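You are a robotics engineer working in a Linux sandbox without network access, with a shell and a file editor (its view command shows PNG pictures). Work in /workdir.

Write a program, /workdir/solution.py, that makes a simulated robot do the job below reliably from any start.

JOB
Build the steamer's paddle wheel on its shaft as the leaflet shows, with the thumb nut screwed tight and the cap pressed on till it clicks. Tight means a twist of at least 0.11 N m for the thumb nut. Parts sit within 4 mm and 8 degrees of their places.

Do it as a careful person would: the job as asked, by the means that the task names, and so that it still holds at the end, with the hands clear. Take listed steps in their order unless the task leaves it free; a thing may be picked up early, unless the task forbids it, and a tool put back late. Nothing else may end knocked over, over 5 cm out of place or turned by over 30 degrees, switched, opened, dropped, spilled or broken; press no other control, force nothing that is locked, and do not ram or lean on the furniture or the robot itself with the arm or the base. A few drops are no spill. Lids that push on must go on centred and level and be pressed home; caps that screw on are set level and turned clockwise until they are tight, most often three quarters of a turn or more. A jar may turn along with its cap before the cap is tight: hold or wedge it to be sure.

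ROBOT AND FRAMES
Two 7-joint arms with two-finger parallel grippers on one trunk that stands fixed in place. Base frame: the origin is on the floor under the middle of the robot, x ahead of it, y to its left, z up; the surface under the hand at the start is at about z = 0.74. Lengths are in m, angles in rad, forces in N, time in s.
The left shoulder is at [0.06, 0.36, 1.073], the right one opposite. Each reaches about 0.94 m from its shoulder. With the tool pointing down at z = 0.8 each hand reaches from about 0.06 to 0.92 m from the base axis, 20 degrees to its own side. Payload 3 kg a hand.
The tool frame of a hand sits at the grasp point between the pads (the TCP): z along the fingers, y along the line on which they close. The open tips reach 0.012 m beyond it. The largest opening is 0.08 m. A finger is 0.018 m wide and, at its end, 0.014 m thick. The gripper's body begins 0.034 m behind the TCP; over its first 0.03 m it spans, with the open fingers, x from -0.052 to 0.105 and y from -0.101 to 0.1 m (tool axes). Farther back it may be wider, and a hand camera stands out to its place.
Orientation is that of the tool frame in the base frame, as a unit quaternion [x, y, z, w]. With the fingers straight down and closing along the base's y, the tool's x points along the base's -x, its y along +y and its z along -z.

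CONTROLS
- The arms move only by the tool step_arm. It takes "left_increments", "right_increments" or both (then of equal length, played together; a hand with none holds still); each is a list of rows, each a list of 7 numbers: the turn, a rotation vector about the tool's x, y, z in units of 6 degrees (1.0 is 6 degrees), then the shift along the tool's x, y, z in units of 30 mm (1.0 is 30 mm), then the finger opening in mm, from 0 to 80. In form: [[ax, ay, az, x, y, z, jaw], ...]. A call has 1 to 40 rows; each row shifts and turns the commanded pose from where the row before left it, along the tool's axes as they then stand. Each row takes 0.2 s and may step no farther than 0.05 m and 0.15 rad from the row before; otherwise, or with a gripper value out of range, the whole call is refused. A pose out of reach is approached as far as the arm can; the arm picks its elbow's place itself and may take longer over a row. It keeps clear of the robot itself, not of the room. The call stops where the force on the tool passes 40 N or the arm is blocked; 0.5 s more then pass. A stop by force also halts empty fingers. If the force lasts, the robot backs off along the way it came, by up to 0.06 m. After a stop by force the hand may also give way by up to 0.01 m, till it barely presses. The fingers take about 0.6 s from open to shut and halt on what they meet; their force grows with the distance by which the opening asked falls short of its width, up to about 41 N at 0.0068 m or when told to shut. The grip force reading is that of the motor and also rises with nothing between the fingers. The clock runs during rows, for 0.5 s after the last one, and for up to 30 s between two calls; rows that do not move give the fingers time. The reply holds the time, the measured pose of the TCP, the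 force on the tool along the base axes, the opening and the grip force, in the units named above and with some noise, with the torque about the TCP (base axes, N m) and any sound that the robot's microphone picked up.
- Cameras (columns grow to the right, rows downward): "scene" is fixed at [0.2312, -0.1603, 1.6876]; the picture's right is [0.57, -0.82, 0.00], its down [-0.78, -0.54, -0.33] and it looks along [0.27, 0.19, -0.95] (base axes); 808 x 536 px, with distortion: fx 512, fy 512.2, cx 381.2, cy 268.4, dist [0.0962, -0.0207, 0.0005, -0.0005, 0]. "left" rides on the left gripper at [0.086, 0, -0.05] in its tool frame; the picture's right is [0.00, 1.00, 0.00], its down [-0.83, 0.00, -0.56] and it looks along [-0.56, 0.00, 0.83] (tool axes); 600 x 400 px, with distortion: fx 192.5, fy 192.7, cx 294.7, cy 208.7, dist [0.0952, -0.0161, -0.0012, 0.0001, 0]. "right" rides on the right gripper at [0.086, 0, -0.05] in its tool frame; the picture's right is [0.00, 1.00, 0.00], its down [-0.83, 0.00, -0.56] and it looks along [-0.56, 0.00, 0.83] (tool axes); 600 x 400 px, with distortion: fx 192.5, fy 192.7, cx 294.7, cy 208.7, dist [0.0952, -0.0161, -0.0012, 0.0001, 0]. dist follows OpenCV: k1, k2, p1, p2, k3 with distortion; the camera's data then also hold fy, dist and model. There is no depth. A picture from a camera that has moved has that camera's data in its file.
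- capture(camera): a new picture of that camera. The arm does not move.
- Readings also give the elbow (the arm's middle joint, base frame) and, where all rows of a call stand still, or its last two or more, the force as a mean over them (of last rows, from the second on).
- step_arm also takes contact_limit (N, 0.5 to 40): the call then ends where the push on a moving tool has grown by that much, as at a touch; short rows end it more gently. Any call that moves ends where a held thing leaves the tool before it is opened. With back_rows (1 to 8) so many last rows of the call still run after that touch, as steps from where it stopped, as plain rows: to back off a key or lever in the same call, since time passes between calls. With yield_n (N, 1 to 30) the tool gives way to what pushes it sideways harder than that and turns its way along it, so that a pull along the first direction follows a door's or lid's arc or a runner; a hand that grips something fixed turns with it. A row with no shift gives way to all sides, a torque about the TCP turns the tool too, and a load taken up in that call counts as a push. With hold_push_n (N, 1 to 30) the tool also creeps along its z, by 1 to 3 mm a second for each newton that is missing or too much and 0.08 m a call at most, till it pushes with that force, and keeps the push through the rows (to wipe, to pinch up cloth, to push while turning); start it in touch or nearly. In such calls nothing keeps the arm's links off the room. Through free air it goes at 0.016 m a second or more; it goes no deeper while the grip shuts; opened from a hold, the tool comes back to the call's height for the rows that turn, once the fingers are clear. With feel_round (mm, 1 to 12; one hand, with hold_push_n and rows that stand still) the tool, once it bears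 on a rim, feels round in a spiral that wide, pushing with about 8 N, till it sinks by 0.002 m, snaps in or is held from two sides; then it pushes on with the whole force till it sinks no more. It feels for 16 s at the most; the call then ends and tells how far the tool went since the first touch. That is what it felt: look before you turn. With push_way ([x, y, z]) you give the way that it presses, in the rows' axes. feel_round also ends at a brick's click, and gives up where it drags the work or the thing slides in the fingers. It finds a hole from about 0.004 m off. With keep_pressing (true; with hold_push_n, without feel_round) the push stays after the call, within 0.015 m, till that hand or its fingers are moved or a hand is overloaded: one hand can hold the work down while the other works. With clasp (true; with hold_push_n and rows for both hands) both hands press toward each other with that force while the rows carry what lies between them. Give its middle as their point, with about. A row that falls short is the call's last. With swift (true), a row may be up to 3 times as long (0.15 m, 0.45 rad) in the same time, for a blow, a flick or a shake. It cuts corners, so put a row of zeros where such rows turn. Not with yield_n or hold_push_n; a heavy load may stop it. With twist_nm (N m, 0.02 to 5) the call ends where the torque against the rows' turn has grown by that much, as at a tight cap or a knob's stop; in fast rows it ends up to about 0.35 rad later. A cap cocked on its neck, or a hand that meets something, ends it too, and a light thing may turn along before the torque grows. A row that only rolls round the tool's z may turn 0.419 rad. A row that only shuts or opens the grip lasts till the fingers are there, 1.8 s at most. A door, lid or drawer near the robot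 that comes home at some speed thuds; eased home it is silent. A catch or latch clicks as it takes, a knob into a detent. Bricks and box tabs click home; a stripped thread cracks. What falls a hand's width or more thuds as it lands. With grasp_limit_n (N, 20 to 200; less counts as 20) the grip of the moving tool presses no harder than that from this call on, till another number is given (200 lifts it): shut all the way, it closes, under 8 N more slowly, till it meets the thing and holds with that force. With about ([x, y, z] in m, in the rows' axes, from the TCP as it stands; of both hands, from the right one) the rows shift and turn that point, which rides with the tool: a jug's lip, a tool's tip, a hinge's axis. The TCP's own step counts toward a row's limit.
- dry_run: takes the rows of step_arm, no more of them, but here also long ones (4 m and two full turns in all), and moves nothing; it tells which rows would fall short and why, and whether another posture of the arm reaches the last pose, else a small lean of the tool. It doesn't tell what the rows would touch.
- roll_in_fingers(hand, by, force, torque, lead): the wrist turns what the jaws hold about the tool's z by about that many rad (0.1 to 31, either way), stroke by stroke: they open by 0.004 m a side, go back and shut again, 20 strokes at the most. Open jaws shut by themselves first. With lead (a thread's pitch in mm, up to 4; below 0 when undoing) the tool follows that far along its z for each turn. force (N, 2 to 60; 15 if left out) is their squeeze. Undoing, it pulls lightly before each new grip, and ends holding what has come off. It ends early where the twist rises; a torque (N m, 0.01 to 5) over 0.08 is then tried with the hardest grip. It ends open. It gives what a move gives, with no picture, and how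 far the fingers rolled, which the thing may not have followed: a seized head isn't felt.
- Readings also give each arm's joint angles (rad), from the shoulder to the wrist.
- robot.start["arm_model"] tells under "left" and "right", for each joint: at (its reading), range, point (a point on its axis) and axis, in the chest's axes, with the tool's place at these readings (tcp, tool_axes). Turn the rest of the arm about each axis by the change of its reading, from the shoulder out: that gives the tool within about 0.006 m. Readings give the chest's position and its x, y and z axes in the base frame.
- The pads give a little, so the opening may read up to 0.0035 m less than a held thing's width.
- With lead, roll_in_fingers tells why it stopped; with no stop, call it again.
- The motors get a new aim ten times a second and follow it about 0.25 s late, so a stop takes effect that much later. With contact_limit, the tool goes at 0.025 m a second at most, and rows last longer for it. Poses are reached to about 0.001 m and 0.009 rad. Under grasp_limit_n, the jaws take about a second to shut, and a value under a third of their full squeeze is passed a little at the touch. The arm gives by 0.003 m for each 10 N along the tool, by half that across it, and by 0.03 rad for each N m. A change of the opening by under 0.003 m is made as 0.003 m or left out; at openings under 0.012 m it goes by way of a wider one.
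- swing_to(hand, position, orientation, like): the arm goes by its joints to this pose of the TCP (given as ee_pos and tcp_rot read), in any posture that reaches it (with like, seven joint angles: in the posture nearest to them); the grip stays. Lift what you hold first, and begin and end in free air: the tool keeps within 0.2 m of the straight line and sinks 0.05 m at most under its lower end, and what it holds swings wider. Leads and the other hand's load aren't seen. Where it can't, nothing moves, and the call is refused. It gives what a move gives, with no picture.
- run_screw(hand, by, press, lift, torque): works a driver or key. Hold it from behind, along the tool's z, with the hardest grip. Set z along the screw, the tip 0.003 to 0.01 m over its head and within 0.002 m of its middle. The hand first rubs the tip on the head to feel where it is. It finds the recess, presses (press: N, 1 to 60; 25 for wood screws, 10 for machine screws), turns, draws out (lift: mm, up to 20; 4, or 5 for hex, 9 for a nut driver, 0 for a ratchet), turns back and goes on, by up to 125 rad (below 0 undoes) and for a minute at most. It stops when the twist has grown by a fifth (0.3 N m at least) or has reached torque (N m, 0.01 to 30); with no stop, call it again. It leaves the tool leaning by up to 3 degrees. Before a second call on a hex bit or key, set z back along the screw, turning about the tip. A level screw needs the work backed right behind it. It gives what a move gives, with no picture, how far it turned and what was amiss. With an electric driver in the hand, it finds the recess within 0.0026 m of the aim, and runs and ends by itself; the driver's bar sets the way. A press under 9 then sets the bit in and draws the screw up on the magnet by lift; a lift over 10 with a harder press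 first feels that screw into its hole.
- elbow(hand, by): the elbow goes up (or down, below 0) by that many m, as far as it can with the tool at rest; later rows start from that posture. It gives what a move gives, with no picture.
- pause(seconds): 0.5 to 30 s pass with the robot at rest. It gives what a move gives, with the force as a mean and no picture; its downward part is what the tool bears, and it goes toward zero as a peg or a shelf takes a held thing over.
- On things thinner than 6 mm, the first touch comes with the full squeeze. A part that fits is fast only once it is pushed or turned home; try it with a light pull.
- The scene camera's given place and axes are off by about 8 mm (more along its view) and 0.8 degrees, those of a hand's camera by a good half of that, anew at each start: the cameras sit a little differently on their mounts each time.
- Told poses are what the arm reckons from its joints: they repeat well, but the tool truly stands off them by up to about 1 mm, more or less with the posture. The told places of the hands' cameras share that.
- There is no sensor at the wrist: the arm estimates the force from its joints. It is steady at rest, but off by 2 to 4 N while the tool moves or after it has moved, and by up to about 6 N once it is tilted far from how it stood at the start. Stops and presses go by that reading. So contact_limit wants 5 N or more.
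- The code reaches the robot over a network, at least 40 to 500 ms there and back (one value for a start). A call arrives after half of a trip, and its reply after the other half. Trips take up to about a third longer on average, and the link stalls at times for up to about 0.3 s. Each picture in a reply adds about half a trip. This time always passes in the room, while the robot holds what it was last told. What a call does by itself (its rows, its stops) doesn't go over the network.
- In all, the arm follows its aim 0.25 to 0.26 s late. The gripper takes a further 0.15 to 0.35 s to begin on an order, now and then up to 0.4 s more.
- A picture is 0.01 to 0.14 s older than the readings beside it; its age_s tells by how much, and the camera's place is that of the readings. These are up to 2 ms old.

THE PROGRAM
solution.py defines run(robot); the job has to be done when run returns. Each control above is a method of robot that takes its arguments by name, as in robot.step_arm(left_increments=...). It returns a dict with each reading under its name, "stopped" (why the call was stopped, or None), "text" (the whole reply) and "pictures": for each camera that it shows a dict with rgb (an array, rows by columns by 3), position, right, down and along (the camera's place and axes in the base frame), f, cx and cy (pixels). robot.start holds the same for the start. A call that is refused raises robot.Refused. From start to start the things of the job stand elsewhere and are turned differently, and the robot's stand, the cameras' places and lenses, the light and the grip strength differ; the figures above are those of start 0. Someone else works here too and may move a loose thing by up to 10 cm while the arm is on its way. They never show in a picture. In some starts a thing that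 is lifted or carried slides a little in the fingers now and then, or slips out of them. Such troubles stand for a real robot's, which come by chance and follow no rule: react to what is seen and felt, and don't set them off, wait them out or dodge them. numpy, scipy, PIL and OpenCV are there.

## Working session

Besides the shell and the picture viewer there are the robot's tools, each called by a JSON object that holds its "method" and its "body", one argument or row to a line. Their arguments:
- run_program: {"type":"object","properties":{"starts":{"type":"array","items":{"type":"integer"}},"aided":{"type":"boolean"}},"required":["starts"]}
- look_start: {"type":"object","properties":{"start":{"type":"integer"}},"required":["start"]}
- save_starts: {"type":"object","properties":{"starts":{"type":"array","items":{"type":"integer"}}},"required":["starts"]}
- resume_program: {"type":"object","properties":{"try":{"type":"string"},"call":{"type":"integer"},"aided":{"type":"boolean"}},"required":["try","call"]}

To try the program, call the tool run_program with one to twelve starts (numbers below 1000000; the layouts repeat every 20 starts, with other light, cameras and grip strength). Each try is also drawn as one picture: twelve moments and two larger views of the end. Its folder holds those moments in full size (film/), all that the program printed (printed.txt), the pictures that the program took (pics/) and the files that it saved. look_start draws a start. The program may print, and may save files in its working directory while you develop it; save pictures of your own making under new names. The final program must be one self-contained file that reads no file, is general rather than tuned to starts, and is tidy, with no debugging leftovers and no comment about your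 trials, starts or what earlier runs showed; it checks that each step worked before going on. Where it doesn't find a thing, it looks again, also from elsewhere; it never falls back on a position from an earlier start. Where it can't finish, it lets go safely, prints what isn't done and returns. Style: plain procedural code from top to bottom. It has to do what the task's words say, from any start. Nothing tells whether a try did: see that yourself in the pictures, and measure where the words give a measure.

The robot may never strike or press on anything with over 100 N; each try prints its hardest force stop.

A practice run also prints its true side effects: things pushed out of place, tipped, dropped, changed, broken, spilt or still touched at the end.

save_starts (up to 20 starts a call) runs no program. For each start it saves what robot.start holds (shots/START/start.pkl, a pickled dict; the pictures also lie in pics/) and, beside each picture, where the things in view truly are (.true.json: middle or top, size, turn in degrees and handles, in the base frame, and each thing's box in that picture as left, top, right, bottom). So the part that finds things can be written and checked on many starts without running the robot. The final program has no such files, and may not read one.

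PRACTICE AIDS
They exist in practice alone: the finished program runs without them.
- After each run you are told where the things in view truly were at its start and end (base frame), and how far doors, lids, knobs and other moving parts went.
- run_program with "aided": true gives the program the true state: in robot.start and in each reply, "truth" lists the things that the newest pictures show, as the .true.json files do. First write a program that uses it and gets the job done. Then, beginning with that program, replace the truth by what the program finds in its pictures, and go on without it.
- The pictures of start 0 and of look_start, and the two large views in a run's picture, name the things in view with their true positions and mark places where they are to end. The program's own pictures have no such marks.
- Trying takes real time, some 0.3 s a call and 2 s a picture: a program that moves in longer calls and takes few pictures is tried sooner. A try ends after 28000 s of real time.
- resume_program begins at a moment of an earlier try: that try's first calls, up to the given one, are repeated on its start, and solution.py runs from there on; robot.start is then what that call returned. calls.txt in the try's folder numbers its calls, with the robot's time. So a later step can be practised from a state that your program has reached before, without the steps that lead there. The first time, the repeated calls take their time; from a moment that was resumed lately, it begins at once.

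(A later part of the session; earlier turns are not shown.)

```bash
cd /workdir/w; cat p5_find.py
```

```text
# ---------------------------------------------------------------- finding the things

# For each kind of part: heights and radius of the discs that it fills (mm), and its colour against the wood's
# as logarithms of the brightness, of red over green and of blue over green, each with its spread.
LOOKS = {"wheel": ((12,), 45, (-0.4, -0.15, 0.33), (0.45, 0.15, 0.2)),
         "rim": ((4,), 67, (-0.9, 0.9, 0.2), (0.6, 0.4, 0.25)),
         "sleeve": ((6, 22, 38), 11, (-2, 0.2, 0.2), (0.6, 0.3, 0.3)),
         "pulley": ((11,), 22, (0.4, -0.17, 0.37), (0.35, 0.12, 0.15)),
         "nut": ((11,), 13, (0, 0.1, -0.7), (0.45, 0.15, 0.3)),
         "collar": ((8,), 11, (0.4, -0.14, 0.32), (0.35, 0.12, 0.15)),
         "cap": ((8,), 8, (-1.6, 0.15, 0.2), (0.7, 0.25, 0.25))}
ANGULAR = ("wheel", "shaft", "rim", "paddle", "pulley")


def level_grid(x, y):
    return np.dstack(np.meshgrid(x, y, indexing="ij"))


def plan_view(views, grid, z):
    """The views' colours on a level grid; NaN where a view does not show it."""
    points = np.dstack([grid, np.full(grid.shape[:2], z)])
    colours = []
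    for view in views:
        uv = pixels(view, points)
        shown = (uv > 2).all(2) & (uv + 3 < view["rgb"].shape[1::-1]).all(2)
        colours.append(np.where(shown[..., None], np.maximum(sample(view["smooth"], uv), 0) + 2, np.nan))
    return np.array(colours)


def tones(views, grid, z):
    """Plan views of the colours against the wood's, in the terms of LOOKS."""
    board = WORLD["board"]["pose"]
    on_board = level_grid(span(0.14, 0.01), span(0.3, 0.01)) @ board[:2, :2].T + board[:2, 3]
    wood = np.nanmedian(plan_view(views, on_board, BOARD_Z), (1, 2), keepdims=True)
    red, green, blue = np.moveaxis(np.log(plan_view(views, grid, z) / wood), 3, 0)
    return np.stack([green, red - green, blue - green], 3)


def mean_shown(layers):
    return np.nansum(layers, 0) / np.maximum(np.isfinite(layers).sum(0), 1)


def best_place(image, grid, yaws, pattern):
    """The pose on a plan view at which a pattern, a function of its own coordinates, agrees best with it."""
    step, guesses = grid[1, 0, 0] - grid[0, 0, 0], []
    for yaw in yaws:
        own = level_grid(span(0.3, step), span(0.4, step)) @ frame(yaw=yaw)[:2, :2]
        score = cv2.filter2D(image, -1, pattern(own), borderType=cv2.BORDER_CONSTANT)
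        guesses.append((score.max(), *grid.reshape(-1, 2)[score.argmax()], yaw))
    _, x, y, yaw = max(guesses)
    return frame((x, y, BOARD_Z), yaw)


def find_board(views):
    """The wooden board: the oblong that is warmer in colour than the table round it."""
    def framed_oblong(own):
        outside = (np.abs(own) - [0.15, 0.31]).max(2)
        return np.sign(-outside) * (outside < 0.04)

    grid = level_grid(np.arange(0.25, 0.95, 0.004), np.arange(-0.55, 0.6, 0.004))
    colours = plan_view(views, grid, BOARD_Z)
    warmth = np.log(colours[..., :2].mean(3) / colours[..., 2])
    wood = np.nansum(np.sign(warmth - np.nanpercentile(warmth, 25, axis=(1, 2), keepdims=True) - 0.25), 0)
    board = item("board", best_place(wood, grid, span(24, 1.5) * DEG, framed_oblong), (5, 5, 0.3, 0, 0, 2))
    fit(views, [board], reaches=(14, 10, 6), mount=(4, 0.5))
    MOUNT.clear()
    return board


def find_leaflet(views):
    """The leaflet's foot: the long straight edge behind the board where the table's grey turns to white."""
    board = WORLD["board"]["pose"]
    grid = level_grid(np.arange(0.03, 0.4, 0.002), span(0.42, 0.002)) + board[:2, 3]
    light = mean_shown(np.maximum(tones(views, grid, BOARD_Z - 6 * MM)[..., 0], -0.6))
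    light[(grid - board[:2, 3]) @ board[:2, 0] < 0.155] = np.median(light)
    return best_place(light, grid, yaw_of(board) + span(16, 0.5) * DEG,
                      lambda own: np.sign(own[..., 0]) * (np.abs(own) < [0.008, 0.21]).all(2))


def view_from(hand, target, distance, yaw, lean):
    """A view of the target from the reachable place that is nearest to the one asked for."""
    points, inward = obstacles(), unit((ARM[hand]["point"][0] - target) * (1, 1, 0))
    for short in (0, 0.06, 0.12, 0.18):
        poses = [(viewpoint(target + short * inward, distance, yaw + turn, lean), turn) for turn in span(180, 15) * DEG]
        costs = [effort(hand, pose, 80, points) + 3 * abs(turn) for pose, turn in poses]
        if np.isfinite(min(costs)):
            break
    travel(hand, poses[np.argmin(costs)][0], jaw=80)
    return look(hand)


def tour(turn=0):
    """Views of the whole board from each empty hand, each from a side turned by so many degrees from the usual."""
    views = []
    for hand in ("right", "left"):
        if not ARM[hand]["load"]:
            take_turn(hand)
            for x, y, yaw, lean in ((0.04, 0.17, 0, -22), (0, 0.05, 70, -5), (-0.02, 0.17, 150, -15)):
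                target = apply(WORLD["board"]["pose"], (x, y * SIDE[hand], 0))
                views.append(view_from(hand, target, 0.29, -(yaw + turn) * SIDE[hand] * DEG, lean * DEG))
    return views


def calibrate(views, board):
    """Finds how each camera sits on its hand, from the board with its racked paddles and from the open fingertips."""
    fit(views, [board], reaches=(20, 14, 10, 6), mount=(5, 0.5), slack=(0.4, 0.03))
    board["kind"] = "kit"
    pads = [item("pad", frame(yaw=turn) @ frame((0, 0.04, 0)), (0,) * 6, "each") for turn in (0, np.pi)]
    for reaches, marks in (((8, 6, 5, 4, 3), []), ((5, 4, 3), pads), ((2, 2, 1.5), pads)):
        board["pose"][2, 3] = BOARD_Z
        fit(views, [board] + marks, reaches=reaches, mount=(5, 0.5), slack=(0.5, 0.05))


def standing(thing, hand):
    """Readies for a fit a thing that stands upright on the board, whose height each arm reckons a little differently."""
    thing["pose"][2, 3] = ARM[hand]["ground"]
    return loosen(thing, 2, 2, 0.4, 0, 0, 2 * (thing["kind"] in ANGULAR))


def loose_things():
    return [thing for thing in WORLD["things"] if thing["kind"] in LOOKS and not thing["hand"]]


def likely_spots(thing, views):
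    """The places on the board that have the thing's colour and size and are not taken by another, best first."""
    heights, radius, colour, spread = LOOKS[thing["kind"]]
    if thing["kind"] == "wheel" and built("rim"):
        heights, radius, colour, spread = (built("rim")[-1][2, 3] / MM + 4,), *LOOKS["rim"][1:]
    step, board = 1.5 * MM, WORLD["board"]["pose"]
    grid = level_grid(span(0.3, step), span(0.42, step)) + board[:2, 3]
    away = np.linalg.norm(level_grid(*[span((radius + 7) * MM, step)] * 2), axis=2) / MM
    disc, ring = away < radius - 1, (away > radius + 1.5) & (away < radius + 7)
    likeness = np.mean([mean_shown(np.exp(-0.5 * (((tones(views, grid, BOARD_Z + h * MM) - colour) / spread) ** 2).sum(3)))
                        for h in heights], 0)
    score = cv2.filter2D(likeness, -1, disc / disc.sum() - ring / ring.sum())
    score[(np.abs((grid - board[:2, 3]) @ board[:2, :2]) > [0.17, 0.33]).any(2)] = 0
    for other in loose_things():
        if other is not thing:
            score[np.linalg.norm(grid - other["pose"][:2, 3], axis=2)
                  < 0.8 * (LOOKS[thing["kind"]][1] + LOOKS[other["kind"]][1]) * MM] = 0
    spots = []
    while score.max() > 0.08 and len(spots) < 3:
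        spots.append((score.max(), grid.reshape(-1, 2)[score.argmax()]))
        score[np.linalg.norm(grid - spots[-1][1], axis=2) < 1.5 * radius * MM] = 0
    return spots


def locate(thing, views):
    """Puts the thing where the views show its like best. Tells whether they show one."""
    kind, best, blocks, hand = thing["kind"], 0, others(thing), views[-1]["hand"]
    spoked = kind == "rim" or (kind == "wheel" and built("rim"))
    for likeness, spot in likely_spots(thing, views):
        part = item(kind, frame((*spot, BOARD_Z), yaw_of(thing["pose"])))
        search(views, part, span(5, 1), span(5, 1), yaw=span(21, 3) if spoked else (0,), blocks=blocks)
        fit(views, [standing(part, hand)], blocks, reaches=(3, 2))
        if kind == "rim" or (kind in ANGULAR and not spoked):
            search(views, part, yaw=(0, 45) if spoked else np.arange(0, 90, 7.5), blocks=blocks, within=7.5)
        fit(views, [standing(part, hand)], blocks, reaches=(2, 1.5))
        if part["match"] > 0.55 and likeness * part["match"] > best:
            best, thing["pose"] = likeness * part["match"], standing(part, hand)["pose"]
    return best > 0


def locate_all(things, views=()):
    """Finds where these things stand, looking again from other sides for those that are not seen."""
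    for _ in range(4):
        if not views:
            WORLD["tours"] += 1
            views = tour(wrap(50 * WORLD["tours"], 130))
        things, views = [thing for thing in things if not locate(thing, views)], ()
        if not things:
            return
    raise Unfinished(f"the {things[0]['kind']} is nowhere to be seen")


def survey():
    """Looks the board over with both hands, and finds how their cameras sit and where the leaflet stands."""
    views = []
    for hand in sorted(HANDS, key=lambda h: SIDE[h] * tool_of(h)[1, 3]):
        travel(hand, viewpoint((0.62, 0.03 + 0.25 * SIDE[hand], BOARD_Z), 0.4, 0, -22 * DEG))
        views.append(look(hand))
    board = WORLD["board"] = find_board(views)
    WORLD["leaflet"] = board["pose"] @ frame((0.15, 0, 0))
    views += tour()
    calibrate(views, board)
    WORLD["leaflet"] = find_leaflet(views)
    WORLD["things"] = [dict(item(kind, board["pose"] @ place), place=place) for kind, place in FITTINGS]
    return views


def sight_rack(views, paddle):
    """Places a racked paddle by the racks and all the paddles in them, as one seen edge on tells too little."""
    fittings = [thing for thing in WORLD["things"] if "place" in thing and not thing["hand"]]
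    SHAPES["kit"] = joined([("board", frame())] + [(thing["kind"], thing["place"]) for thing in fittings])
    kit = item("kit", WORLD["board"]["pose"], (1.5, 1.5, 1, 0, 0, 0.3))
    fit(views, [kit], others(*fittings))
    paddle["pose"] = kit["pose"] @ paddle["place"]
    fit(views, [loosen(paddle, 0, 0.3, 0, 0, 0, 0)], others(paddle), reaches=(2, 1.5))
    return paddle["match"] > 0.55


def sight(views, thing, held=(), reach=4, turn=6):
    """Finds a standing thing anew in close views, along with what the hand holds. Tells whether it is there."""
    hand, blocks = views[-1]["hand"], others(thing)
    if "place" in thing:
        return sight_rack(views, thing)
    if reach:
        in_hand = [(SHAPES[part["kind"]], placed(part, views[-1])) for part in held]
        search(views[-1:], standing(thing, hand), span(reach, 1), span(reach, 1),
               yaw=span(turn * (thing["kind"] in ANGULAR), 1.5), blocks=blocks + in_hand)
    fit(views, [standing(thing, hand), *held], blocks, reaches=(4, 2.5, 1.5, 1.5) if reach else (2, 1.5))
    found = thing["match"] > (0.42 if thing["kind"] == "wheel" and not built("rim") else 0.58)
    if found and thing["kind"] in ("rim", "wheel"):
        ARM[hand]["ground"] = np.clip(thing["pose"][2, 3], BOARD_Z - 2 * MM, BOARD_Z + 2 * MM)
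    standing(thing, hand)
    return found
```

```bash
cd /workdir/w; cat p6_job.py
```

```text
# ---------------------------------------------------------------- handling the parts

# For each kind of part: the height of the grip over its foot and its width there (mm), and the turn that repeats it.
GRIP = {"rim": (20, 25, 90), "sleeve": (49, 22, 0), "paddle": (62, 5, 180), "pulley": (14.5, 44, 90),
        "collar": (14, 22, 0), "nut": (17, 26, 0), "cap": (15.5, 16, 0)}
SEAT = {"rim": 26, "sleeve": 44, "top rim": 92, "pulley": 110, "collar": 122, "nut": 132, "cap": 148}
# How low each part's foot is brought before it is let go, and how low it must have come by then.
DEPTH = {"rim": (105, 116), "sleeve": (76, 114), "paddle": (26.8, 28.2), "pulley": (110.5, 116),
         "collar": (122, 135), "nut": (139.5, 143), "cap": (149.5, 152)}
SLOTS = [frame(yaw=n * np.pi / 4) @ frame((48 * MM, 0, 26 * MM)) for n in range(8)]
SHAFT_TIP = 0.157
LEAN = 18 * DEG


def grasp_pose(part, yaw, lean):
    return pointing(apply(part["pose"], (0, 0, (GRIP[part["kind"]][0] + 7 * abs(np.sin(lean))) * MM)), yaw, lean)


def grasps(part):
    """The ways to take the part if the wheel were not there, easiest first: effort, hand, yaw and lean."""
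    kind, points = part["kind"], obstacles(part, WORLD["wheel"])
    turns = {"paddle": (0, 180), "rim": np.arange(22.5, 360, 45)}.get(kind, np.arange(0, 360, 15))
    leans = {"paddle": [LEAN], "rim": [0]}.get(kind, [0, LEAN, -LEAN])
    usual = "right" if kind == "paddle" else ARM["busy"]
    ways = [(effort(hand, grasp_pose(part, yaw, lean), GRIP[kind][1] + 12, points) + (lean != leans[0])
             + (hand != usual) * (2 if kind == "paddle" else 0.3)
             + sum(3 * (abs(wrap(yaw - old)) < 35 * DEG) for old in part.get("tried", ())), hand, yaw, lean)
            for hand in HANDS for yaw in yaw_of(part["pose"]) + np.array(turns) * DEG for lean in leans]
    return sorted(way for way in ways if np.isfinite(way[0]))


def crowded(pose, points, rimmed):
    """Whether the stand at this pose, with or without a rim on it, would touch any of the points."""
    away = np.linalg.norm(points[:, :2] - pose[:2, 3], axis=1)
    return (away < np.where(rimmed & (points[:, 2] > BOARD_Z + 0.023), 0.071, 0.047)).any()


def best_grasp(parts, ways, points):
    """Of these parts and their ways, the easiest with the wheel where it stands: effort, part, hand, yaw and lean."""
    pose, best = WORLD["wheel"]["pose"], (np.inf, None, None, 0, 0)
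    if crowded(pose, points, True):
        return best
    wheel = thinned(apply(pose, SHAPES["wheel"]["point"]))
    at_wheel = {hand: effort(hand, pointing(apply(pose, (0, 0, SHAFT_TIP + 0.04)), 0), 40, points) for hand in HANDS}
    for part, own in zip(parts, ways):
        radius = np.linalg.norm(SHAPES[part["kind"]]["point"][:, :2], axis=1).max()
        if built("rim") and np.linalg.norm((part["pose"] - pose)[:2, 3]) < radius + 0.07:
            continue
        for hard, hand, yaw, lean in own:
            if hard + at_wheel[hand] < best[0]:
                hard += at_wheel[hand] + cramp(grasp_pose(part, yaw, lean), GRIP[part["kind"]][1] + 12, wheel)
                best = min(best, (hard, part, hand, yaw, lean), key=lambda way: way[0])
    return best


def move_wheel(goal):
    """Lifts the stand a little by its shaft and sets it down at the goal."""
    wheel, points = WORLD["wheel"], obstacles(WORLD["wheel"])
    height, width = (0.143, 26) if built("nut") else (0.147, 7.5)
    shift, turn = (goal - wheel["pose"])[:3, 3] * (1, 1, 0), wrap(yaw_of(goal) - yaw_of(wheel["pose"]))

    def grip(yaw, share=0.0):
        return pointing(apply(wheel["pose"], (0, 0, height)) + share * shift, yaw + share * turn)

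    def cost(hand, yaw):
        efforts = [effort(hand, grip(yaw, share), 40, points) for share in (0, 0.5, 1)]
        if np.isinf(max(efforts)) or abs(posture(hand, grip(yaw, 1))[6] - posture(hand, grip(yaw))[6]) > abs(turn) + 1:
            return np.inf
        return max(efforts) + (hand != ARM["busy"])

    hard, hand, yaw = min((cost(hand, yaw), hand, yaw) for hand in HANDS if not ARM[hand]["load"]
                          for yaw in span(180, 20) * DEG)
    if np.isinf(hard):
        raise Unfinished("the stand cannot be moved")
    note("move wheel", hand, r1(shift, 1000), r1(turn / DEG))  #DEV
    take_turn(hand)
    travel(hand, raised(grip(yaw), 0.045), jaw=width + 14)
    if not sight([look(hand)], wheel):
        raise Setback("the stand is not where it was")
    before = wheel["pose"]
    if glide(hand, grip(yaw), pace=0.01, contact_limit=8):
        raise Setback("the fingers met something at the shaft")
    glide(hand, jaw=0)
    in_hand = inv(tool_of(hand)) @ before
    blocked = any(crowded(frame(share * shift) @ before, points, False) for share in np.linspace(0.1, 0.9, 9))
    for share, pace in ((0, 0.003), (0.5, 0.008), (1, 0.008)):
        if glide(hand, raised(grip(yaw, share), 0.026 if blocked else 0.007), pace=pace):
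            break
    glide(hand, raised(ARM[hand]["aim"], grip(yaw)[2, 3] - ARM[hand]["aim"][2, 3]), pace=0.002)
    glide(hand, jaw=width + 14)
    wheel["pose"] = frame((tool_of(hand) @ in_hand)[:3, 3], yaw_of(tool_of(hand) @ in_hand))
    glide(hand, raised(ARM[hand]["aim"], 0.045), pace=0.02)
    found = sight([look(hand)], wheel)
    WORLD["moved"] = WORLD["moved"] @ inv(before) @ wheel["pose"]
    if not found:
        raise Setback("the stand is not where it was put")


def plan_grasp(parts):
    """The part to take next, and the hand, yaw and lean for it; the stand is shifted first if it is in the way."""
    wheel, board = WORLD["wheel"], inv(WORLD["board"]["pose"])
    here, points, ways = wheel["pose"], obstacles(wheel), [grasps(part) for part in parts]
    least, best = best_grasp(parts, ways, points)[0], here
    bounds = np.maximum(np.abs(apply(board, here[:3, 3])[:2]), (0.12, 0.27))
    for distance in np.arange(0.015, 0.16, 0.015):
        bother = 2 + 15 * distance
        for way in circle(distance, 16) if bother < least else ():
            path = [frame((*share * way, 0)) @ here for share in np.linspace(0.1, 1, 10)]
            on_board = (np.abs(apply(board, path[-1][:3, 3])[:2]) < bounds).all()
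            if on_board and not any(crowded(pose, points, bool(built("rim"))) for pose in path):
                wheel["pose"] = path[-1]
                hard = best_grasp(parts, ways, points)[0] + bother
                least, best = (hard, path[-1]) if hard < least else (least, best)
    wheel["pose"] = here
    if np.isinf(least):
        raise Unfinished(f"there is no room to take the {parts[0]['kind']}")
    if best is not here:
        move_wheel(best)
    hard, *grasp = best_grasp(parts, ways, points)
    if np.isinf(hard):
        raise Setback("the stand is still in the way")
    note("grasp", parts[0]["kind"], grasp[1], r1(hard), r1(np.array(grasp[2:]) / DEG))  #DEV
    return grasp


def seat_pose(seat, turn=0.0):
    return WORLD["wheel"]["pose"] @ seat @ frame(yaw=turn)


def next_slot(hand, wanted):
    """Which of the wanted slots the hand reaches best; the stand is turned if it reaches none of them well."""
    points, paddles = obstacles(WORLD["wheel"]), [item("paddle", seat_pose(slot)) for slot in SLOTS]
    efforts = np.array([effort(hand, grasp_pose(p, yaw_of(p["pose"]) + np.pi, LEAN), 17, points) for p in paddles])
    easy = efforts < efforts.min() + 1
    if not easy.any():
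        raise Unfinished("the rim's slots cannot be reached")
    steps = 0
    if not easy[wanted].any():
        steps = max(range(-3, 5), key=lambda k: (np.roll(easy, -k)[wanted].sum(), -abs(k)))
        move_wheel(WORLD["wheel"]["pose"] @ frame(yaw=steps * np.pi / 4))
    return SLOTS[min(wanted, key=lambda n: efforts[(n + steps) % 8])]


def holding(part):
    """Whether the fingers are still as far apart as the part is wide."""
    return -3.5 < gap_of(part["hand"]) / MM - GRIP[part["kind"]][1] < 1.5


def pick(part, hand, yaw, lean):
    """Takes the part from where it stands, and notes how it sits in the fingers."""
    kind = part["kind"]
    height, width, _ = GRIP[kind]
    part.setdefault("tried", []).append(yaw)
    take_turn(hand)
    travel(hand, raised(grasp_pose(part, yaw, lean), 0.05), jaw=width + 12)
    views = [look(hand)]
    if not sight(views, part):
        raise Setback(f"the {kind} is not where it was")
    if glide(hand, raised(grasp_pose(part, yaw, lean), 0.018), contact_limit=8) or glide(
            hand, grasp_pose(part, yaw, lean), pace=0.005, contact_limit=8):
        raise Setback(f"the fingers met something at the {kind}")
    views.append(look(hand))
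    if not sight(views, part, reach=0):
        raise Setback(f"the {kind} is not between the fingers")
    glide(hand, jaw=0)
    grip = inv(tool_of(hand)) @ (frame(part["pose"][:3, 3], yaw + np.pi) if kind == "paddle" else part["pose"])
    grip[1, 3] -= apply(grip, (0, 0, height * MM))[1]
    part.update(pose=grip, grip=grip, hand=hand)
    ARM[hand]["load"] = part
    if holding(part):
        glide(hand, raised(ARM[hand]["aim"], 0.012), pace=0.006)
    if not holding(part):
        raise Setback(f"the {kind} is not in the fingers")


def sight_shaft(views, held):
    """Corrects the bare stand's place by the top of its shaft."""
    wheel, hand = WORLD["wheel"], views[-1]["hand"]
    shaft = standing(item("shaft", wheel["pose"]), hand)
    search(views[:1], shaft, span(3, 0.5), span(3, 0.5), blocks=[(SHAPES[held["kind"]], placed(held, views[0]))])
    fit(views, [shaft, held], reaches=(2.5, 1.5, 1.5))
    wheel["pose"] = shaft["pose"]


def plan_seat(part, seat):
    """The turn about its own axis at which the held part is best brought to its seat."""
    if part["kind"] == "paddle":
        return 0.0
    points = obstacles(WORLD["wheel"])
    over = frame((0, 0, max(seat[2, 3], 0.1)))
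    return min(np.arange(0, 360, GRIP[part["kind"]][2] or 15) * DEG,
               key=lambda turn: effort(part["hand"], seat_pose(over, turn) @ inv(part["pose"]), 40, points))


def foot_height(part):
    """How high the held part's foot is over the stand's."""
    return (inv(WORLD["wheel"]["pose"]) @ tool_of(part["hand"]) @ part["pose"])[2, 3]


def aim_at_wheel(part, views):
    """Adds a view of the wheel and the held part, and corrects the places of both."""
    if not holding(part):
        raise Setback(f"the {part['kind']} has left the fingers")
    views.append(look(part["hand"]))
    part["pose"] = part["grip"]
    loosen(part, 0.2, 0.2, 0.2, 0.3, 0.15, 1 * (part["kind"] in ANGULAR))
    if not sight(views, WORLD["wheel"], [part], reach=4 * (len(views) == 1)):
        raise Setback("the stand is not where it was")
    if len(views) > 1 and not built("rim"):
        sight_shaft(views, part)


def lower(part, seat, depth, enough):
    """Brings the held part over its seat, steering by pictures of both, and lowers its foot to that depth."""
    hand, turn = part["hand"], plan_seat(part, seat)
    entry = seat[2, 3] + 6 * MM if part["kind"] == "paddle" else SHAFT_TIP

    def over(height):
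        return raised(seat_pose(seat, turn), height - seat[2, 3]) @ inv(part["pose"])

    take_turn(hand)
    travel(hand, over(SHAFT_TIP + 0.03))
    if entry < SHAFT_TIP:
        aim_at_wheel(part, [])
        glide(hand, over(entry + 0.03), contact_limit=8)
    for attempt in range(3):
        views = []
        aim_at_wheel(part, views)
        glide(hand, over(entry + 0.014), pace=0.01, contact_limit=8)
        aim_at_wheel(part, views)
        glide(hand, over(entry + 0.004), pace=0.005, contact_limit=8)
        glide(hand, over(depth), pace=0.0015 if part["kind"] == "paddle" else 0.005, contact_limit=7)
        note("lowered", part["kind"], r1(foot_height(part), 1000), "of", r1(depth, 1000))  #DEV
        if foot_height(part) < enough and holding(part):
            return turn
        glide(hand, raised(ARM[hand]["aim"], entry + 0.03 - foot_height(part)), pace=0.01)
        glide(hand, over(entry + 0.03))
    raise Setback(f"the {part['kind']} does not go on")


def let_go(hand, rise=0.04):
    part = ARM[hand]["load"]
    glide(hand, jaw=GRIP[part["kind"]][1] + 12)
    part.update(pose=tool_of(hand) @ part["pose"], hand=None)
    ARM[hand]["load"] = None
    glide(hand, raised(ARM[hand]["aim"], rise), pace=0.02)


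def height_over_seat(part, seat, turn, hand):
    """Looks how far over its seat a part on the wheel has stayed; None if it is not seen there."""
    views, blocks = [look(hand)], others(part, WORLD["wheel"])
    part["pose"] = seat_pose(seat, turn)
    if part["kind"] == "paddle":
        loosen(part, 0.3, 0.3, 0.3, 2, 0.5, 2)
    else:
        search(views, part, z=np.arange(-2, 34 if part["kind"] != "sleeve" else 82, 1.0), blocks=others(part))
        loosen(part, 1, 1, 2, 2, 2, 3 * (part["kind"] in ANGULAR))
    fit(views, [standing(WORLD["wheel"], hand), part], blocks)
    note("on wheel", sm(inv(seat_pose(seat, turn)) @ part["pose"]), r1(part["match"] * 100))  #DEV
    return (inv(seat_pose(seat)) @ part["pose"])[2, 3] if part["match"] > 0.5 else None


def build_in(part, seat):
    WORLD["things"] = [thing for thing in WORLD["things"] if thing is not part]
    WORLD["built"].append((part["kind"], seat))
    SHAPES["wheel"] = joined(WORLD["built"])


def leaning(slot, lean):
    """A paddle that leans sideways in its slot."""
    return item("paddle", seat_pose(slot) @ twist([0, 0, 5 * MM, lean, 0, 0]) @ frame((0, 0, -5 * MM)))


def lean_in(slot, views):
    """How far the paddle in this slot is seen to lean."""
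    blocks = [(SHAPES[kind], seat_pose(seat)) for kind, seat in WORLD["built"] if not np.allclose(seat, slot)]
    leans = span(9, 1.5) * DEG
    scores = [search(views, leaning(slot, lean), blocks=blocks).max() for lean in leans]
    note("lean", r1(leans[np.argmax(scores)] / DEG), r1(np.array(scores)[[0, 1, 6, -2, -1]], 100))  #DEV
    return leans[np.argmax(scores)]


def leaning_slots():
    """Looks down on the wheel from two sides for paddles that do not stand straight."""
    hand, wheel = ARM["busy"], WORLD["wheel"]
    views = [view_from(hand, apply(wheel["pose"], (0, 0, 0.09)), 0.21, yaw * DEG, -22 * DEG) for yaw in (-45, 45)]
    if not sight(views, wheel):
        raise Setback("the stand is not where it was")
    return [n for n, slot in enumerate(SLOTS) if abs(lean_in(slot, views)) > 4 * DEG]


def right_paddles():
    """Sets upright any paddle that leans in its slot, so that the top rim meets all their tabs."""
    hand, wheel = "right", WORLD["wheel"]
    for _ in range(12):
        wanted = leaning_slots()
        if not wanted:
            return
        slot = next_slot(hand, wanted)

        def grip(lean=0.0):
            upright = grasp_pose(leaning(slot, 0), yaw_of(seat_pose(slot)) + np.pi, LEAN)
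            return frame(apply(leaning(slot, lean)["pose"], (0, 0, 0.064)) - upright[:3, 3]) @ upright

        take_turn(hand)
        travel(hand, raised(grip(), 0.035), jaw=16)
        views = [look(hand)]
        if not sight(views, wheel):
            raise Setback("the stand is not where it was")
        astride = grip(lean_in(slot, views))
        glide(hand, raised(astride, 0.024), pace=0.008)
        if not glide(hand, astride, pace=0.004, contact_limit=6):
            glide(hand, grip(), pace=0.002)
            glide(hand, jaw=0)
            glide(hand, jaw=14)
        glide(hand, raised(ARM[hand]["aim"], 0.035), pace=0.01)
    raise Unfinished("the paddles do not stay upright")


def screw_down(nut):
    """Runs the nut down its thread and turns it on till it takes the stand round with it."""
    hand, wheel, points = nut["hand"], WORLD["wheel"], obstacles(WORLD["wheel"])
    grip = apply(wheel["pose"], (0, 0, (SEAT["nut"] + GRIP["nut"][0]) * MM))
    yaw = yaw_of(ARM[hand]["aim"]) + np.pi
    yaw += min(span(90, 15) * DEG, key=lambda turn: abs(turn) + max(
        effort(hand, pointing(grip, yaw + turn + more * DEG), 40, points) for more in (-40, 0, 40)))
    glide(hand, jaw=40)
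    glide(hand, pointing(grip + (0, 0, foot_height(nut) - SEAT["nut"] * MM), yaw))
    for _ in range(6):
        reply = call("roll_in_fingers", hand, by=25, lead=1.25, force=15, torque=0.16)
        if not reply["stopped"]:
            continue
        before = wheel["pose"]
        glide(hand, pointing(grip, yaw + 20 * DEG), jaw=40)
        glide(hand, jaw=0)
        for turn in (5, -10, -25):
            glide(hand, pointing(grip, yaw + turn * DEG))
            sight([look(hand)], wheel, reach=1, turn=16)
            note("tighten", turn, r1(yaw_of(inv(before) @ wheel["pose"]) / DEG))  #DEV
            if yaw_of(inv(before) @ wheel["pose"]) < -7 * DEG:
                WORLD["moved"] = WORLD["moved"] @ inv(before) @ wheel["pose"]
                return
    raise Unfinished("the thumb nut does not come tight")


def press_home(cap):
    """Pushes the cap down the shaft, harder each time, till it is heard to click."""
    hand = cap["hand"]
    for limit in (12, 20, 30):
        glide(hand, raised(ARM[hand]["aim"], -0.012), pace=0.002, contact_limit=limit)
        note("cap", limit, r1(foot_height(cap), 1000))  #DEV
        if any(word in ARM["reading"]["text"] for word in ("snap", "click")):
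            return


def fit_part(name):
    """One step of the leaflet: takes the part, sets it in its place and sees that it sits there."""
    kind = name.split()[-1]
    part = ARM["left"]["load"] or ARM["right"]["load"]
    if part:
        hand = part["hand"]
    else:
        parts = [thing for thing in WORLD["things"] if thing["kind"] == kind]
        if kind == "rim":
            parts = [min(parts, key=lambda part: np.linalg.norm((part["pose"] - WORLD["wheel"]["pose"])[:2, 3]))]
        part, hand, yaw, lean = plan_grasp(parts)
        if name == "top rim":
            right_paddles()
    free = [n for n, slot in enumerate(SLOTS) if not any(np.allclose(slot, seat) for seat in built("paddle"))]
    seat = next_slot(hand, free) if kind == "paddle" else frame((0, 0, SEAT[name] * MM))
    if not part["hand"]:
        pick(part, hand, yaw, lean)
    turn = lower(part, seat, *np.array(DEPTH[kind]) * MM)
    if kind == "nut":
        screw_down(part)
    if kind == "cap":
        press_home(part)
    let_go(hand)
    height = height_over_seat(part, seat, turn, hand)
    if height is None or height > 2.5 * MM:
        raise Unfinished(f"the {name} does not sit in its place")
    build_in(part, seat)


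# ---------------------------------------------------------------- the job

STEPS = ["rim", "sleeve"] + ["paddle"] * 8 + ["top rim", "pulley", "collar", "nut", "cap"]


def take_stock():
    WORLD.update(things=[], leaflet=frame((0.88, 0, BOARD_Z)), built=[("stand", np.eye(4))], moved=np.eye(4), tours=0)
    SHAPES["wheel"] = joined(WORLD["built"])
    views = survey()
    parts = [item(kind, frame()) for kind in ("wheel", "rim", "rim", "sleeve", "pulley", "nut", "collar", "cap")]
    WORLD.update(things=WORLD["things"] + parts, wheel=parts[0])
    locate_all(parts, views)


def regroup():
    """After a setback: opens empty fingers and looks where the things stand now."""
    for hand in HANDS:
        part = ARM[hand]["load"]
        if part and not holding(part):
            part.update(pose=frame(), hand=None)
            ARM[hand]["load"] = None
        if not ARM[hand]["load"] and ARM[hand]["jaw"] == 0:
            glide(hand, jaw=gap_of(hand) / MM + 14)
    loaded = ARM["left"]["load"] or ARM["right"]["load"]
    locate_all([WORLD["wheel"]] if loaded else loose_things())


def persist(step, *details):
    """Does a step, and after each setback does it anew."""
    for attempt in range(6):
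        try:
            if attempt:
                regroup()
            return step(*details)
        except Setback as setback:
            print(f"Setback: {setback}.")
            say(f"#{DEV['n']} Setback: {setback}."); save(f"sb{DEV['n']}")  #DEV
    raise Unfinished("it failed time after time")


def put_back():
    """Returns the stand to where it stood, if it was shifted or turned by much."""
    if np.linalg.norm(WORLD["moved"][:2, 3]) > 0.02 or abs(yaw_of(WORLD["moved"])) > 20 * DEG:
        move_wheel(WORLD["wheel"]["pose"] @ inv(WORLD["moved"]))
```

```bash
cd /workdir/w; cat dev.py ed.py mk.py m5.py m6.py off.py; ls; ls ../runs | tail -30
```

```text
# ======================= DEV HARNESS
import pickle, time, base64, zlib, sys
np.set_printoptions(suppress=True, linewidth=220)
DEV = {"n": 0, "truth": {}, "views": [], "loud": 1}
NAMES = {'wheel shaft stand': 'stand', 'wheel rim': 'rim', 'spacer sleeve': 'sleeve', 'paddle board': 'paddle',
         'belt pulley': 'pulley', 'thrust collar': 'collar', 'thumb nut': 'nut', 'shaft cap': 'cap'}
say = print
def print(*a):
    with open("log.txt", "a") as f: say(*a, file=f)
def sm(T): return np.round(untwist(T) / np.repeat([MM, DEG], 3), 1)
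def r1(v, k=1): return np.round(np.array(v) * k, 1)
class Spy:
    def __init__(s, robot): s.r = robot; s.start = robot.start; s.Refused = robot.Refused
    def __getattr__(s, name):
        def f(**kw):
            DEV["n"] += 1; t = time.time()
            r = getattr(s.r, name)(**kw)
            DEV["last"] = r.get("truth") or DEV.get("last")
            hand = kw.get("hand") or kw.get("camera") or [k for k in kw if k.endswith("increments")][0].split("_")[0]
            if name != "capture":
                known = ("time_s", "left_", "right_", "chest", "left joints allow", "right joints allow")
                extra = [l for l in r["text"].split("\n") if l.strip() and not l.strip().startswith(known) and l.strip() != r["stopped"]]
                opts = {k: v for k, v in kw.items() if not k.endswith("increments") and k not in ("hand", "position", "orientation", "like")}
                if opts or extra or r["stopped"] or DEV["loud"] > 1:
                    print(f"#{DEV['n']} t{r['time_s']:.0f} {name} {hand[0]} {opts} p{r1(r[hand + '_ee_pos'], 1000)} F{r1(r[hand + '_contact_force'])} Tz{r[hand + '_ft_torque'][2]:.2f} gap{r[hand + '_finger_gap'] * 1000:.1f} gf{r[hand + '_gripper_force']:.0f}", (r["stopped"] or "")[:75], *extra)
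            return r
        return f
_look, _fit = look, fit
def look(hand):
    v = _look(hand); v["n"] = DEV["n"]
    DEV["views"].append({k: v[k] for k in ("n", "hand", "told", "tool", "gap")})
    pickle.dump(DEV["views"], open("views.pkl", "wb"))
    audit(v)
    return v
def fit(views, things, blocks=(), **kw):
    before = [t["pose"].copy() for t in things]
    _fit(views, things, blocks, **kw)
    if not DEV["loud"]: return
    DEV.setdefault("fits", []).append({"views": [(v["n"], v["slack"], v["bias"]) for v in views], "before": before, "things": [dict(t) for t in things], "built": list(WORLD.get("built", [])), "mount": dict(MOUNT), "kw": kw,
        "blocks": [([k for k in SHAPES if SHAPES[k] is b][0], p) for b, p in blocks]})
    pickle.dump(DEV["fits"], open("fits.pkl", "wb"))
    if DEV["loud"] > 0.5: print(f" fit{len(DEV['fits']) - 1}", [v["n"] for v in views][-3:], *[f"| {t['kind']} {'in ' + str(sm(t['pose'] @ twist([0,0,0,0,np.pi,0]))) if t['hand'] else str(r1(t['pose'][:3, 3], 1000)) + f' y{yaw_of(t['pose']) / DEG:.1f}'} d{sm(inv(b) @ t['pose'])} m{t['match']:.2f} n{t['seen']:.0f}" for t, b in list(zip(things, before))[:3]])
def save(name):
    arm = {k: v for k, v in ARM.items() if k not in ("robot", "reading")}
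    pickle.dump((arm, MOUNT, WORLD, DEV["n"], DEV["views"], {k: v for k, v in ARM["reading"].items() if k != "pictures"}), open(f"state_{name}.pkl", "wb"))
    print(f"== saved {name} at call {DEV['n']} t{ARM['reading']['time_s']:.0f}")
def restore(robot):
    arm, mount, world, DEV["n"], DEV["views"], reading = pickle.loads(zlib.decompress(base64.b64decode(STATE)))
    ARM.update(arm, robot=Spy(robot), reading=reading); MOUNT.update(mount); WORLD.update(world)
    SHAPES["wheel"] = joined(WORLD["built"])
def note(*a): print(" ", *a)
def truth(kind):
    return [(r1(t["centre"], 1000).tolist(), t["yaw"], t["tilt"]) for t in DEV["last"] or [] if NAMES.get(t["name"]) == kind]
def part_of(kind): return [p for p in WORLD["things"] if p["kind"] == kind][0]
MID = {"wheel": 78.5, "rim": 9, "sleeve": 24, "paddle": 36, "pulley": 6, "collar": 5, "nut": 7, "cap": 7.5}
def audit(v):
    if not WORLD.get("wheel") or not DEV.get("last"): return
    mine = [(t["kind"], (tool_of(t["hand"]) if t["hand"] else np.eye(4)) @ t["pose"], bool(t["hand"])) for t in WORLD["things"] if t["kind"] in MID]
    mine += [(k, WORLD["wheel"]["pose"] @ s, False) for k, s in WORLD["built"][1:]]
    for t in DEV["last"]:
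        k = NAMES.get(t["name"], "").replace("stand", "wheel")
        own = [(np.array(t["centre"]) - apply(p, (0, 0, MID[k] * MM)), h) for kk, p, h in mine if kk == k]
        if not own: continue
        d, h = min(own, key=lambda o: np.linalg.norm(o[0]))
        key = (k, tuple(np.round(np.array(t["centre"]) / 0.006)))
        if (np.linalg.norm(d[:3 if h else 2]) > (2.8 if h else 5) * MM or t["tilt"] > (1 if h else 2)) and key not in DEV.setdefault("told", set()):
            DEV["told"].add(key); print(f"  TRUTH #{DEV['n']} {k}{' held' * h} at {r1(t['centre'], 1000)} off {r1(d, 1000)} tilt {t['tilt']}")
def sub(f,a,b,n=1):
    s=open(f).read(); assert s.count(a)>=1,(f,a); assert n==0 or s.count(a)==n,(f,a,s.count(a)); open(f,'w').write(s.replace(a,b))
def fn(f,name,new):
    """replace a top-level function"""
    import re
    s=open(f).read(); m=re.search(r'^def %s\(.*?(?=^(def |class |# ---|[A-Z_]+ = )|\Z)'%name,s,re.S|re.M); assert m,name
    tail='\n\n\n' if m.end()<len(s) else '\n'
    open(f,'w').write(s[:m.start()]+(new.strip('\n')+tail if new else '')+s[m.end():])
"""mk.py main.py [state.pkl] -> solution.py"""
import sys,glob,base64,zlib
s=''.join(open(f).read() for f in sorted(glob.glob('/workdir/w/p[0-9]_*.py')))
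if len(sys.argv)>1:
    s+=open('/workdir/w/dev.py').read()
    if len(sys.argv)>2: s+='STATE=%r\n'%base64.b64encode(zlib.compress(open(sys.argv[2],'rb').read())).decode()
    s+=open(sys.argv[1]).read()
else:
    s=''.join(l for l in s.splitlines(True) if not l.rstrip().endswith('#DEV'))
compile(s,'solution.py','exec'); open('/workdir/solution.py','w').write(s); print(len(s.split('\n')),'lines')

def run(robot):
    wake(Spy(robot)); DEV['loud']=1; name='stock'
    try:
        take_stock(); save('stock')
        for n,name in enumerate(STEPS):
            persist(fit_part,name); save(f'{n}')
        persist(put_back); save('end'); say('done')
    except (Setback,Unfinished,robot.Refused) as e:
        print('STOP',repr(e)); say('STOP',name,repr(e)); save('stop'); look(ARM['busy'])
    except Exception:
        import traceback; say(traceback.format_exc()[-500:])

def run(robot):
    restore(robot); DEV['loud']=1; name='top rim'
    try:
        fit_part(name); save('top'); print(leaning_slots()); say(truth('paddle'))
    except (Setback,Unfinished,robot.Refused) as e:
        print('STOP',repr(e)); say('STOP',name,repr(e)); save('stop'); look(ARM['busy'])
    except Exception:
        import traceback; say(traceback.format_exc()[-500:])
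"""offline access to a run"""
import sys,os,glob,pickle,time,json; sys.path.insert(0,'/workdir/w')
for _f in sorted(glob.glob('/workdir/w/p[0-9]_*.py')): exec(open(_f).read())
from io_ import load
DEV={}
def note(*a): pass
def r1(v, k=1): return np.round(np.array(v) * k, 1)
_s=open('/workdir/w/vis.py').read(); exec(_s[_s.index('def draw('):])
def rundir(r): return glob.glob(f'/workdir/runs/{int(r):03d}_*')[0] if not str(r).count('_') else f'/workdir/runs/{r}'
def views_of(r):
    d=rundir(r); out={}
    F=sorted([f for f in glob.glob(d+'/pics/*.png') if '/000_' not in f and 'scene' not in f],key=lambda f:int(os.path.basename(f).split('_')[0]))
    for m,f in list(zip(pickle.load(open(d+'/views.pkl','rb'))[::-1],F[::-1]))[::-1]:
        assert m['hand'] in f
        v=make_view(m['hand'],load(f),m['tool'],m['gap']); v['cam']=v['told']; v['told']=m['told']; v['file']=f"      {m['n']}{m['hand'][0]}.png"; v['path']=f; v['n']=m['n']; out[m['n']]=v
    return out
def redo(r,k,V=None):
    V=V or views_of(r); f=pickle.load(open(rundir(r)+'/fits.pkl','rb'))[k]
    MOUNT.clear(); MOUNT.update(f['mount'])
    if f['built']: SHAPES['wheel']=joined(f['built'])
    vs=[dict(V[n],slack=s,bias=b) for n,s,b in f['views']]
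    return vs,f['things'],[(SHAPES[k],p) for k,p in f['blocks']],f
def mounts(): return [sm(EYE@MOUNT[h]@inv(EYE)) for h in HANDS if h in MOUNT]
NAMES = {'wheel shaft stand': 'stand', 'wheel rim': 'rim', 'spacer sleeve': 'sleeve', 'paddle board': 'paddle',
         'belt pulley': 'pulley', 'thrust collar': 'collar', 'thumb nut': 'nut', 'shaft cap': 'cap'}
def true_things(start):
    out=[]
    for f in sorted(glob.glob(f'/workdir/shots/{start%20}/pics/*.true.json')):
        for t in json.load(open(f))['things']:
            k=NAMES.get(t['name'])
            if k and not any(np.linalg.norm(o['pose'][:2,3]-t['centre'][:2])<0.004 for o in out):
                out.append(item(k,frame((*t['centre'][:2],t['foot_top_z'][0]),t['yaw']*DEG)))
    return out
def probe_views(d):
    out=[]
    for f in sorted(glob.glob(f'/workdir/runs/{d}/pics/*.png')):
        if '/000_' in f: continue
        hand=f.split('_')[-1][:-4]; v=make_view(hand,load(f)); v['tool']=v['told']@inv(EYE); v['file']=f; out.append(v)
    return out
a.png
b.png
c.png
dev.py
ed.py
fnd.py
grid.py
io_.py
m0.png
m1.py
m12.png
m16.png
m2.py
m3.py
m4.png
m4.py
m5.py
m6.py
m8.png
main_probe.py
mk.py
mont.py
mount7.pkl
n14.png
n8.png
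o1.txt
o2.txt
off.py
old
old_p5.txt
old_p6.txt
p1_geom.py
p2_fit.py
p3_move.py
p4_plan.py
p5_find.py
p6_job.py
probe_lib.py
slides.pkl
surveys.pkl
t1.py
t10.py
t11.py
t12.py
t13.py
t14.py
t15.py
t16.py
t17.py
t18.py
t19.py
t2.py
t20.py
t21.py
t22.py
t23.py
t24.py
t25.py
t26.py
t27.py
t28.py
t29.py
t3.py
t30.py
t31.py
t32.py
t33.py
t34.py
t35.py
t36.py
t37.py
t38.py
t39.py
t4.py
t40.py
t41.py
t42.py
t43.py
t44.py
t45.py
t5.py
t6.py
t7.py
t8.py
t9.py
vis.py
017_start105
017_start112
017_start113
017_start116
017_start117
018_start0
019_start0
019_start1
019_start2
019_start3
020_start1
021_start1
022_start12
022_start16
022_start19
022_start2
022_start4
022_start7
023_start202
023_start204
023_start205
023_start207
023_start208
023_start210
023_start212
023_start213
023_start214
023_start216
023_start217
023_start219
```

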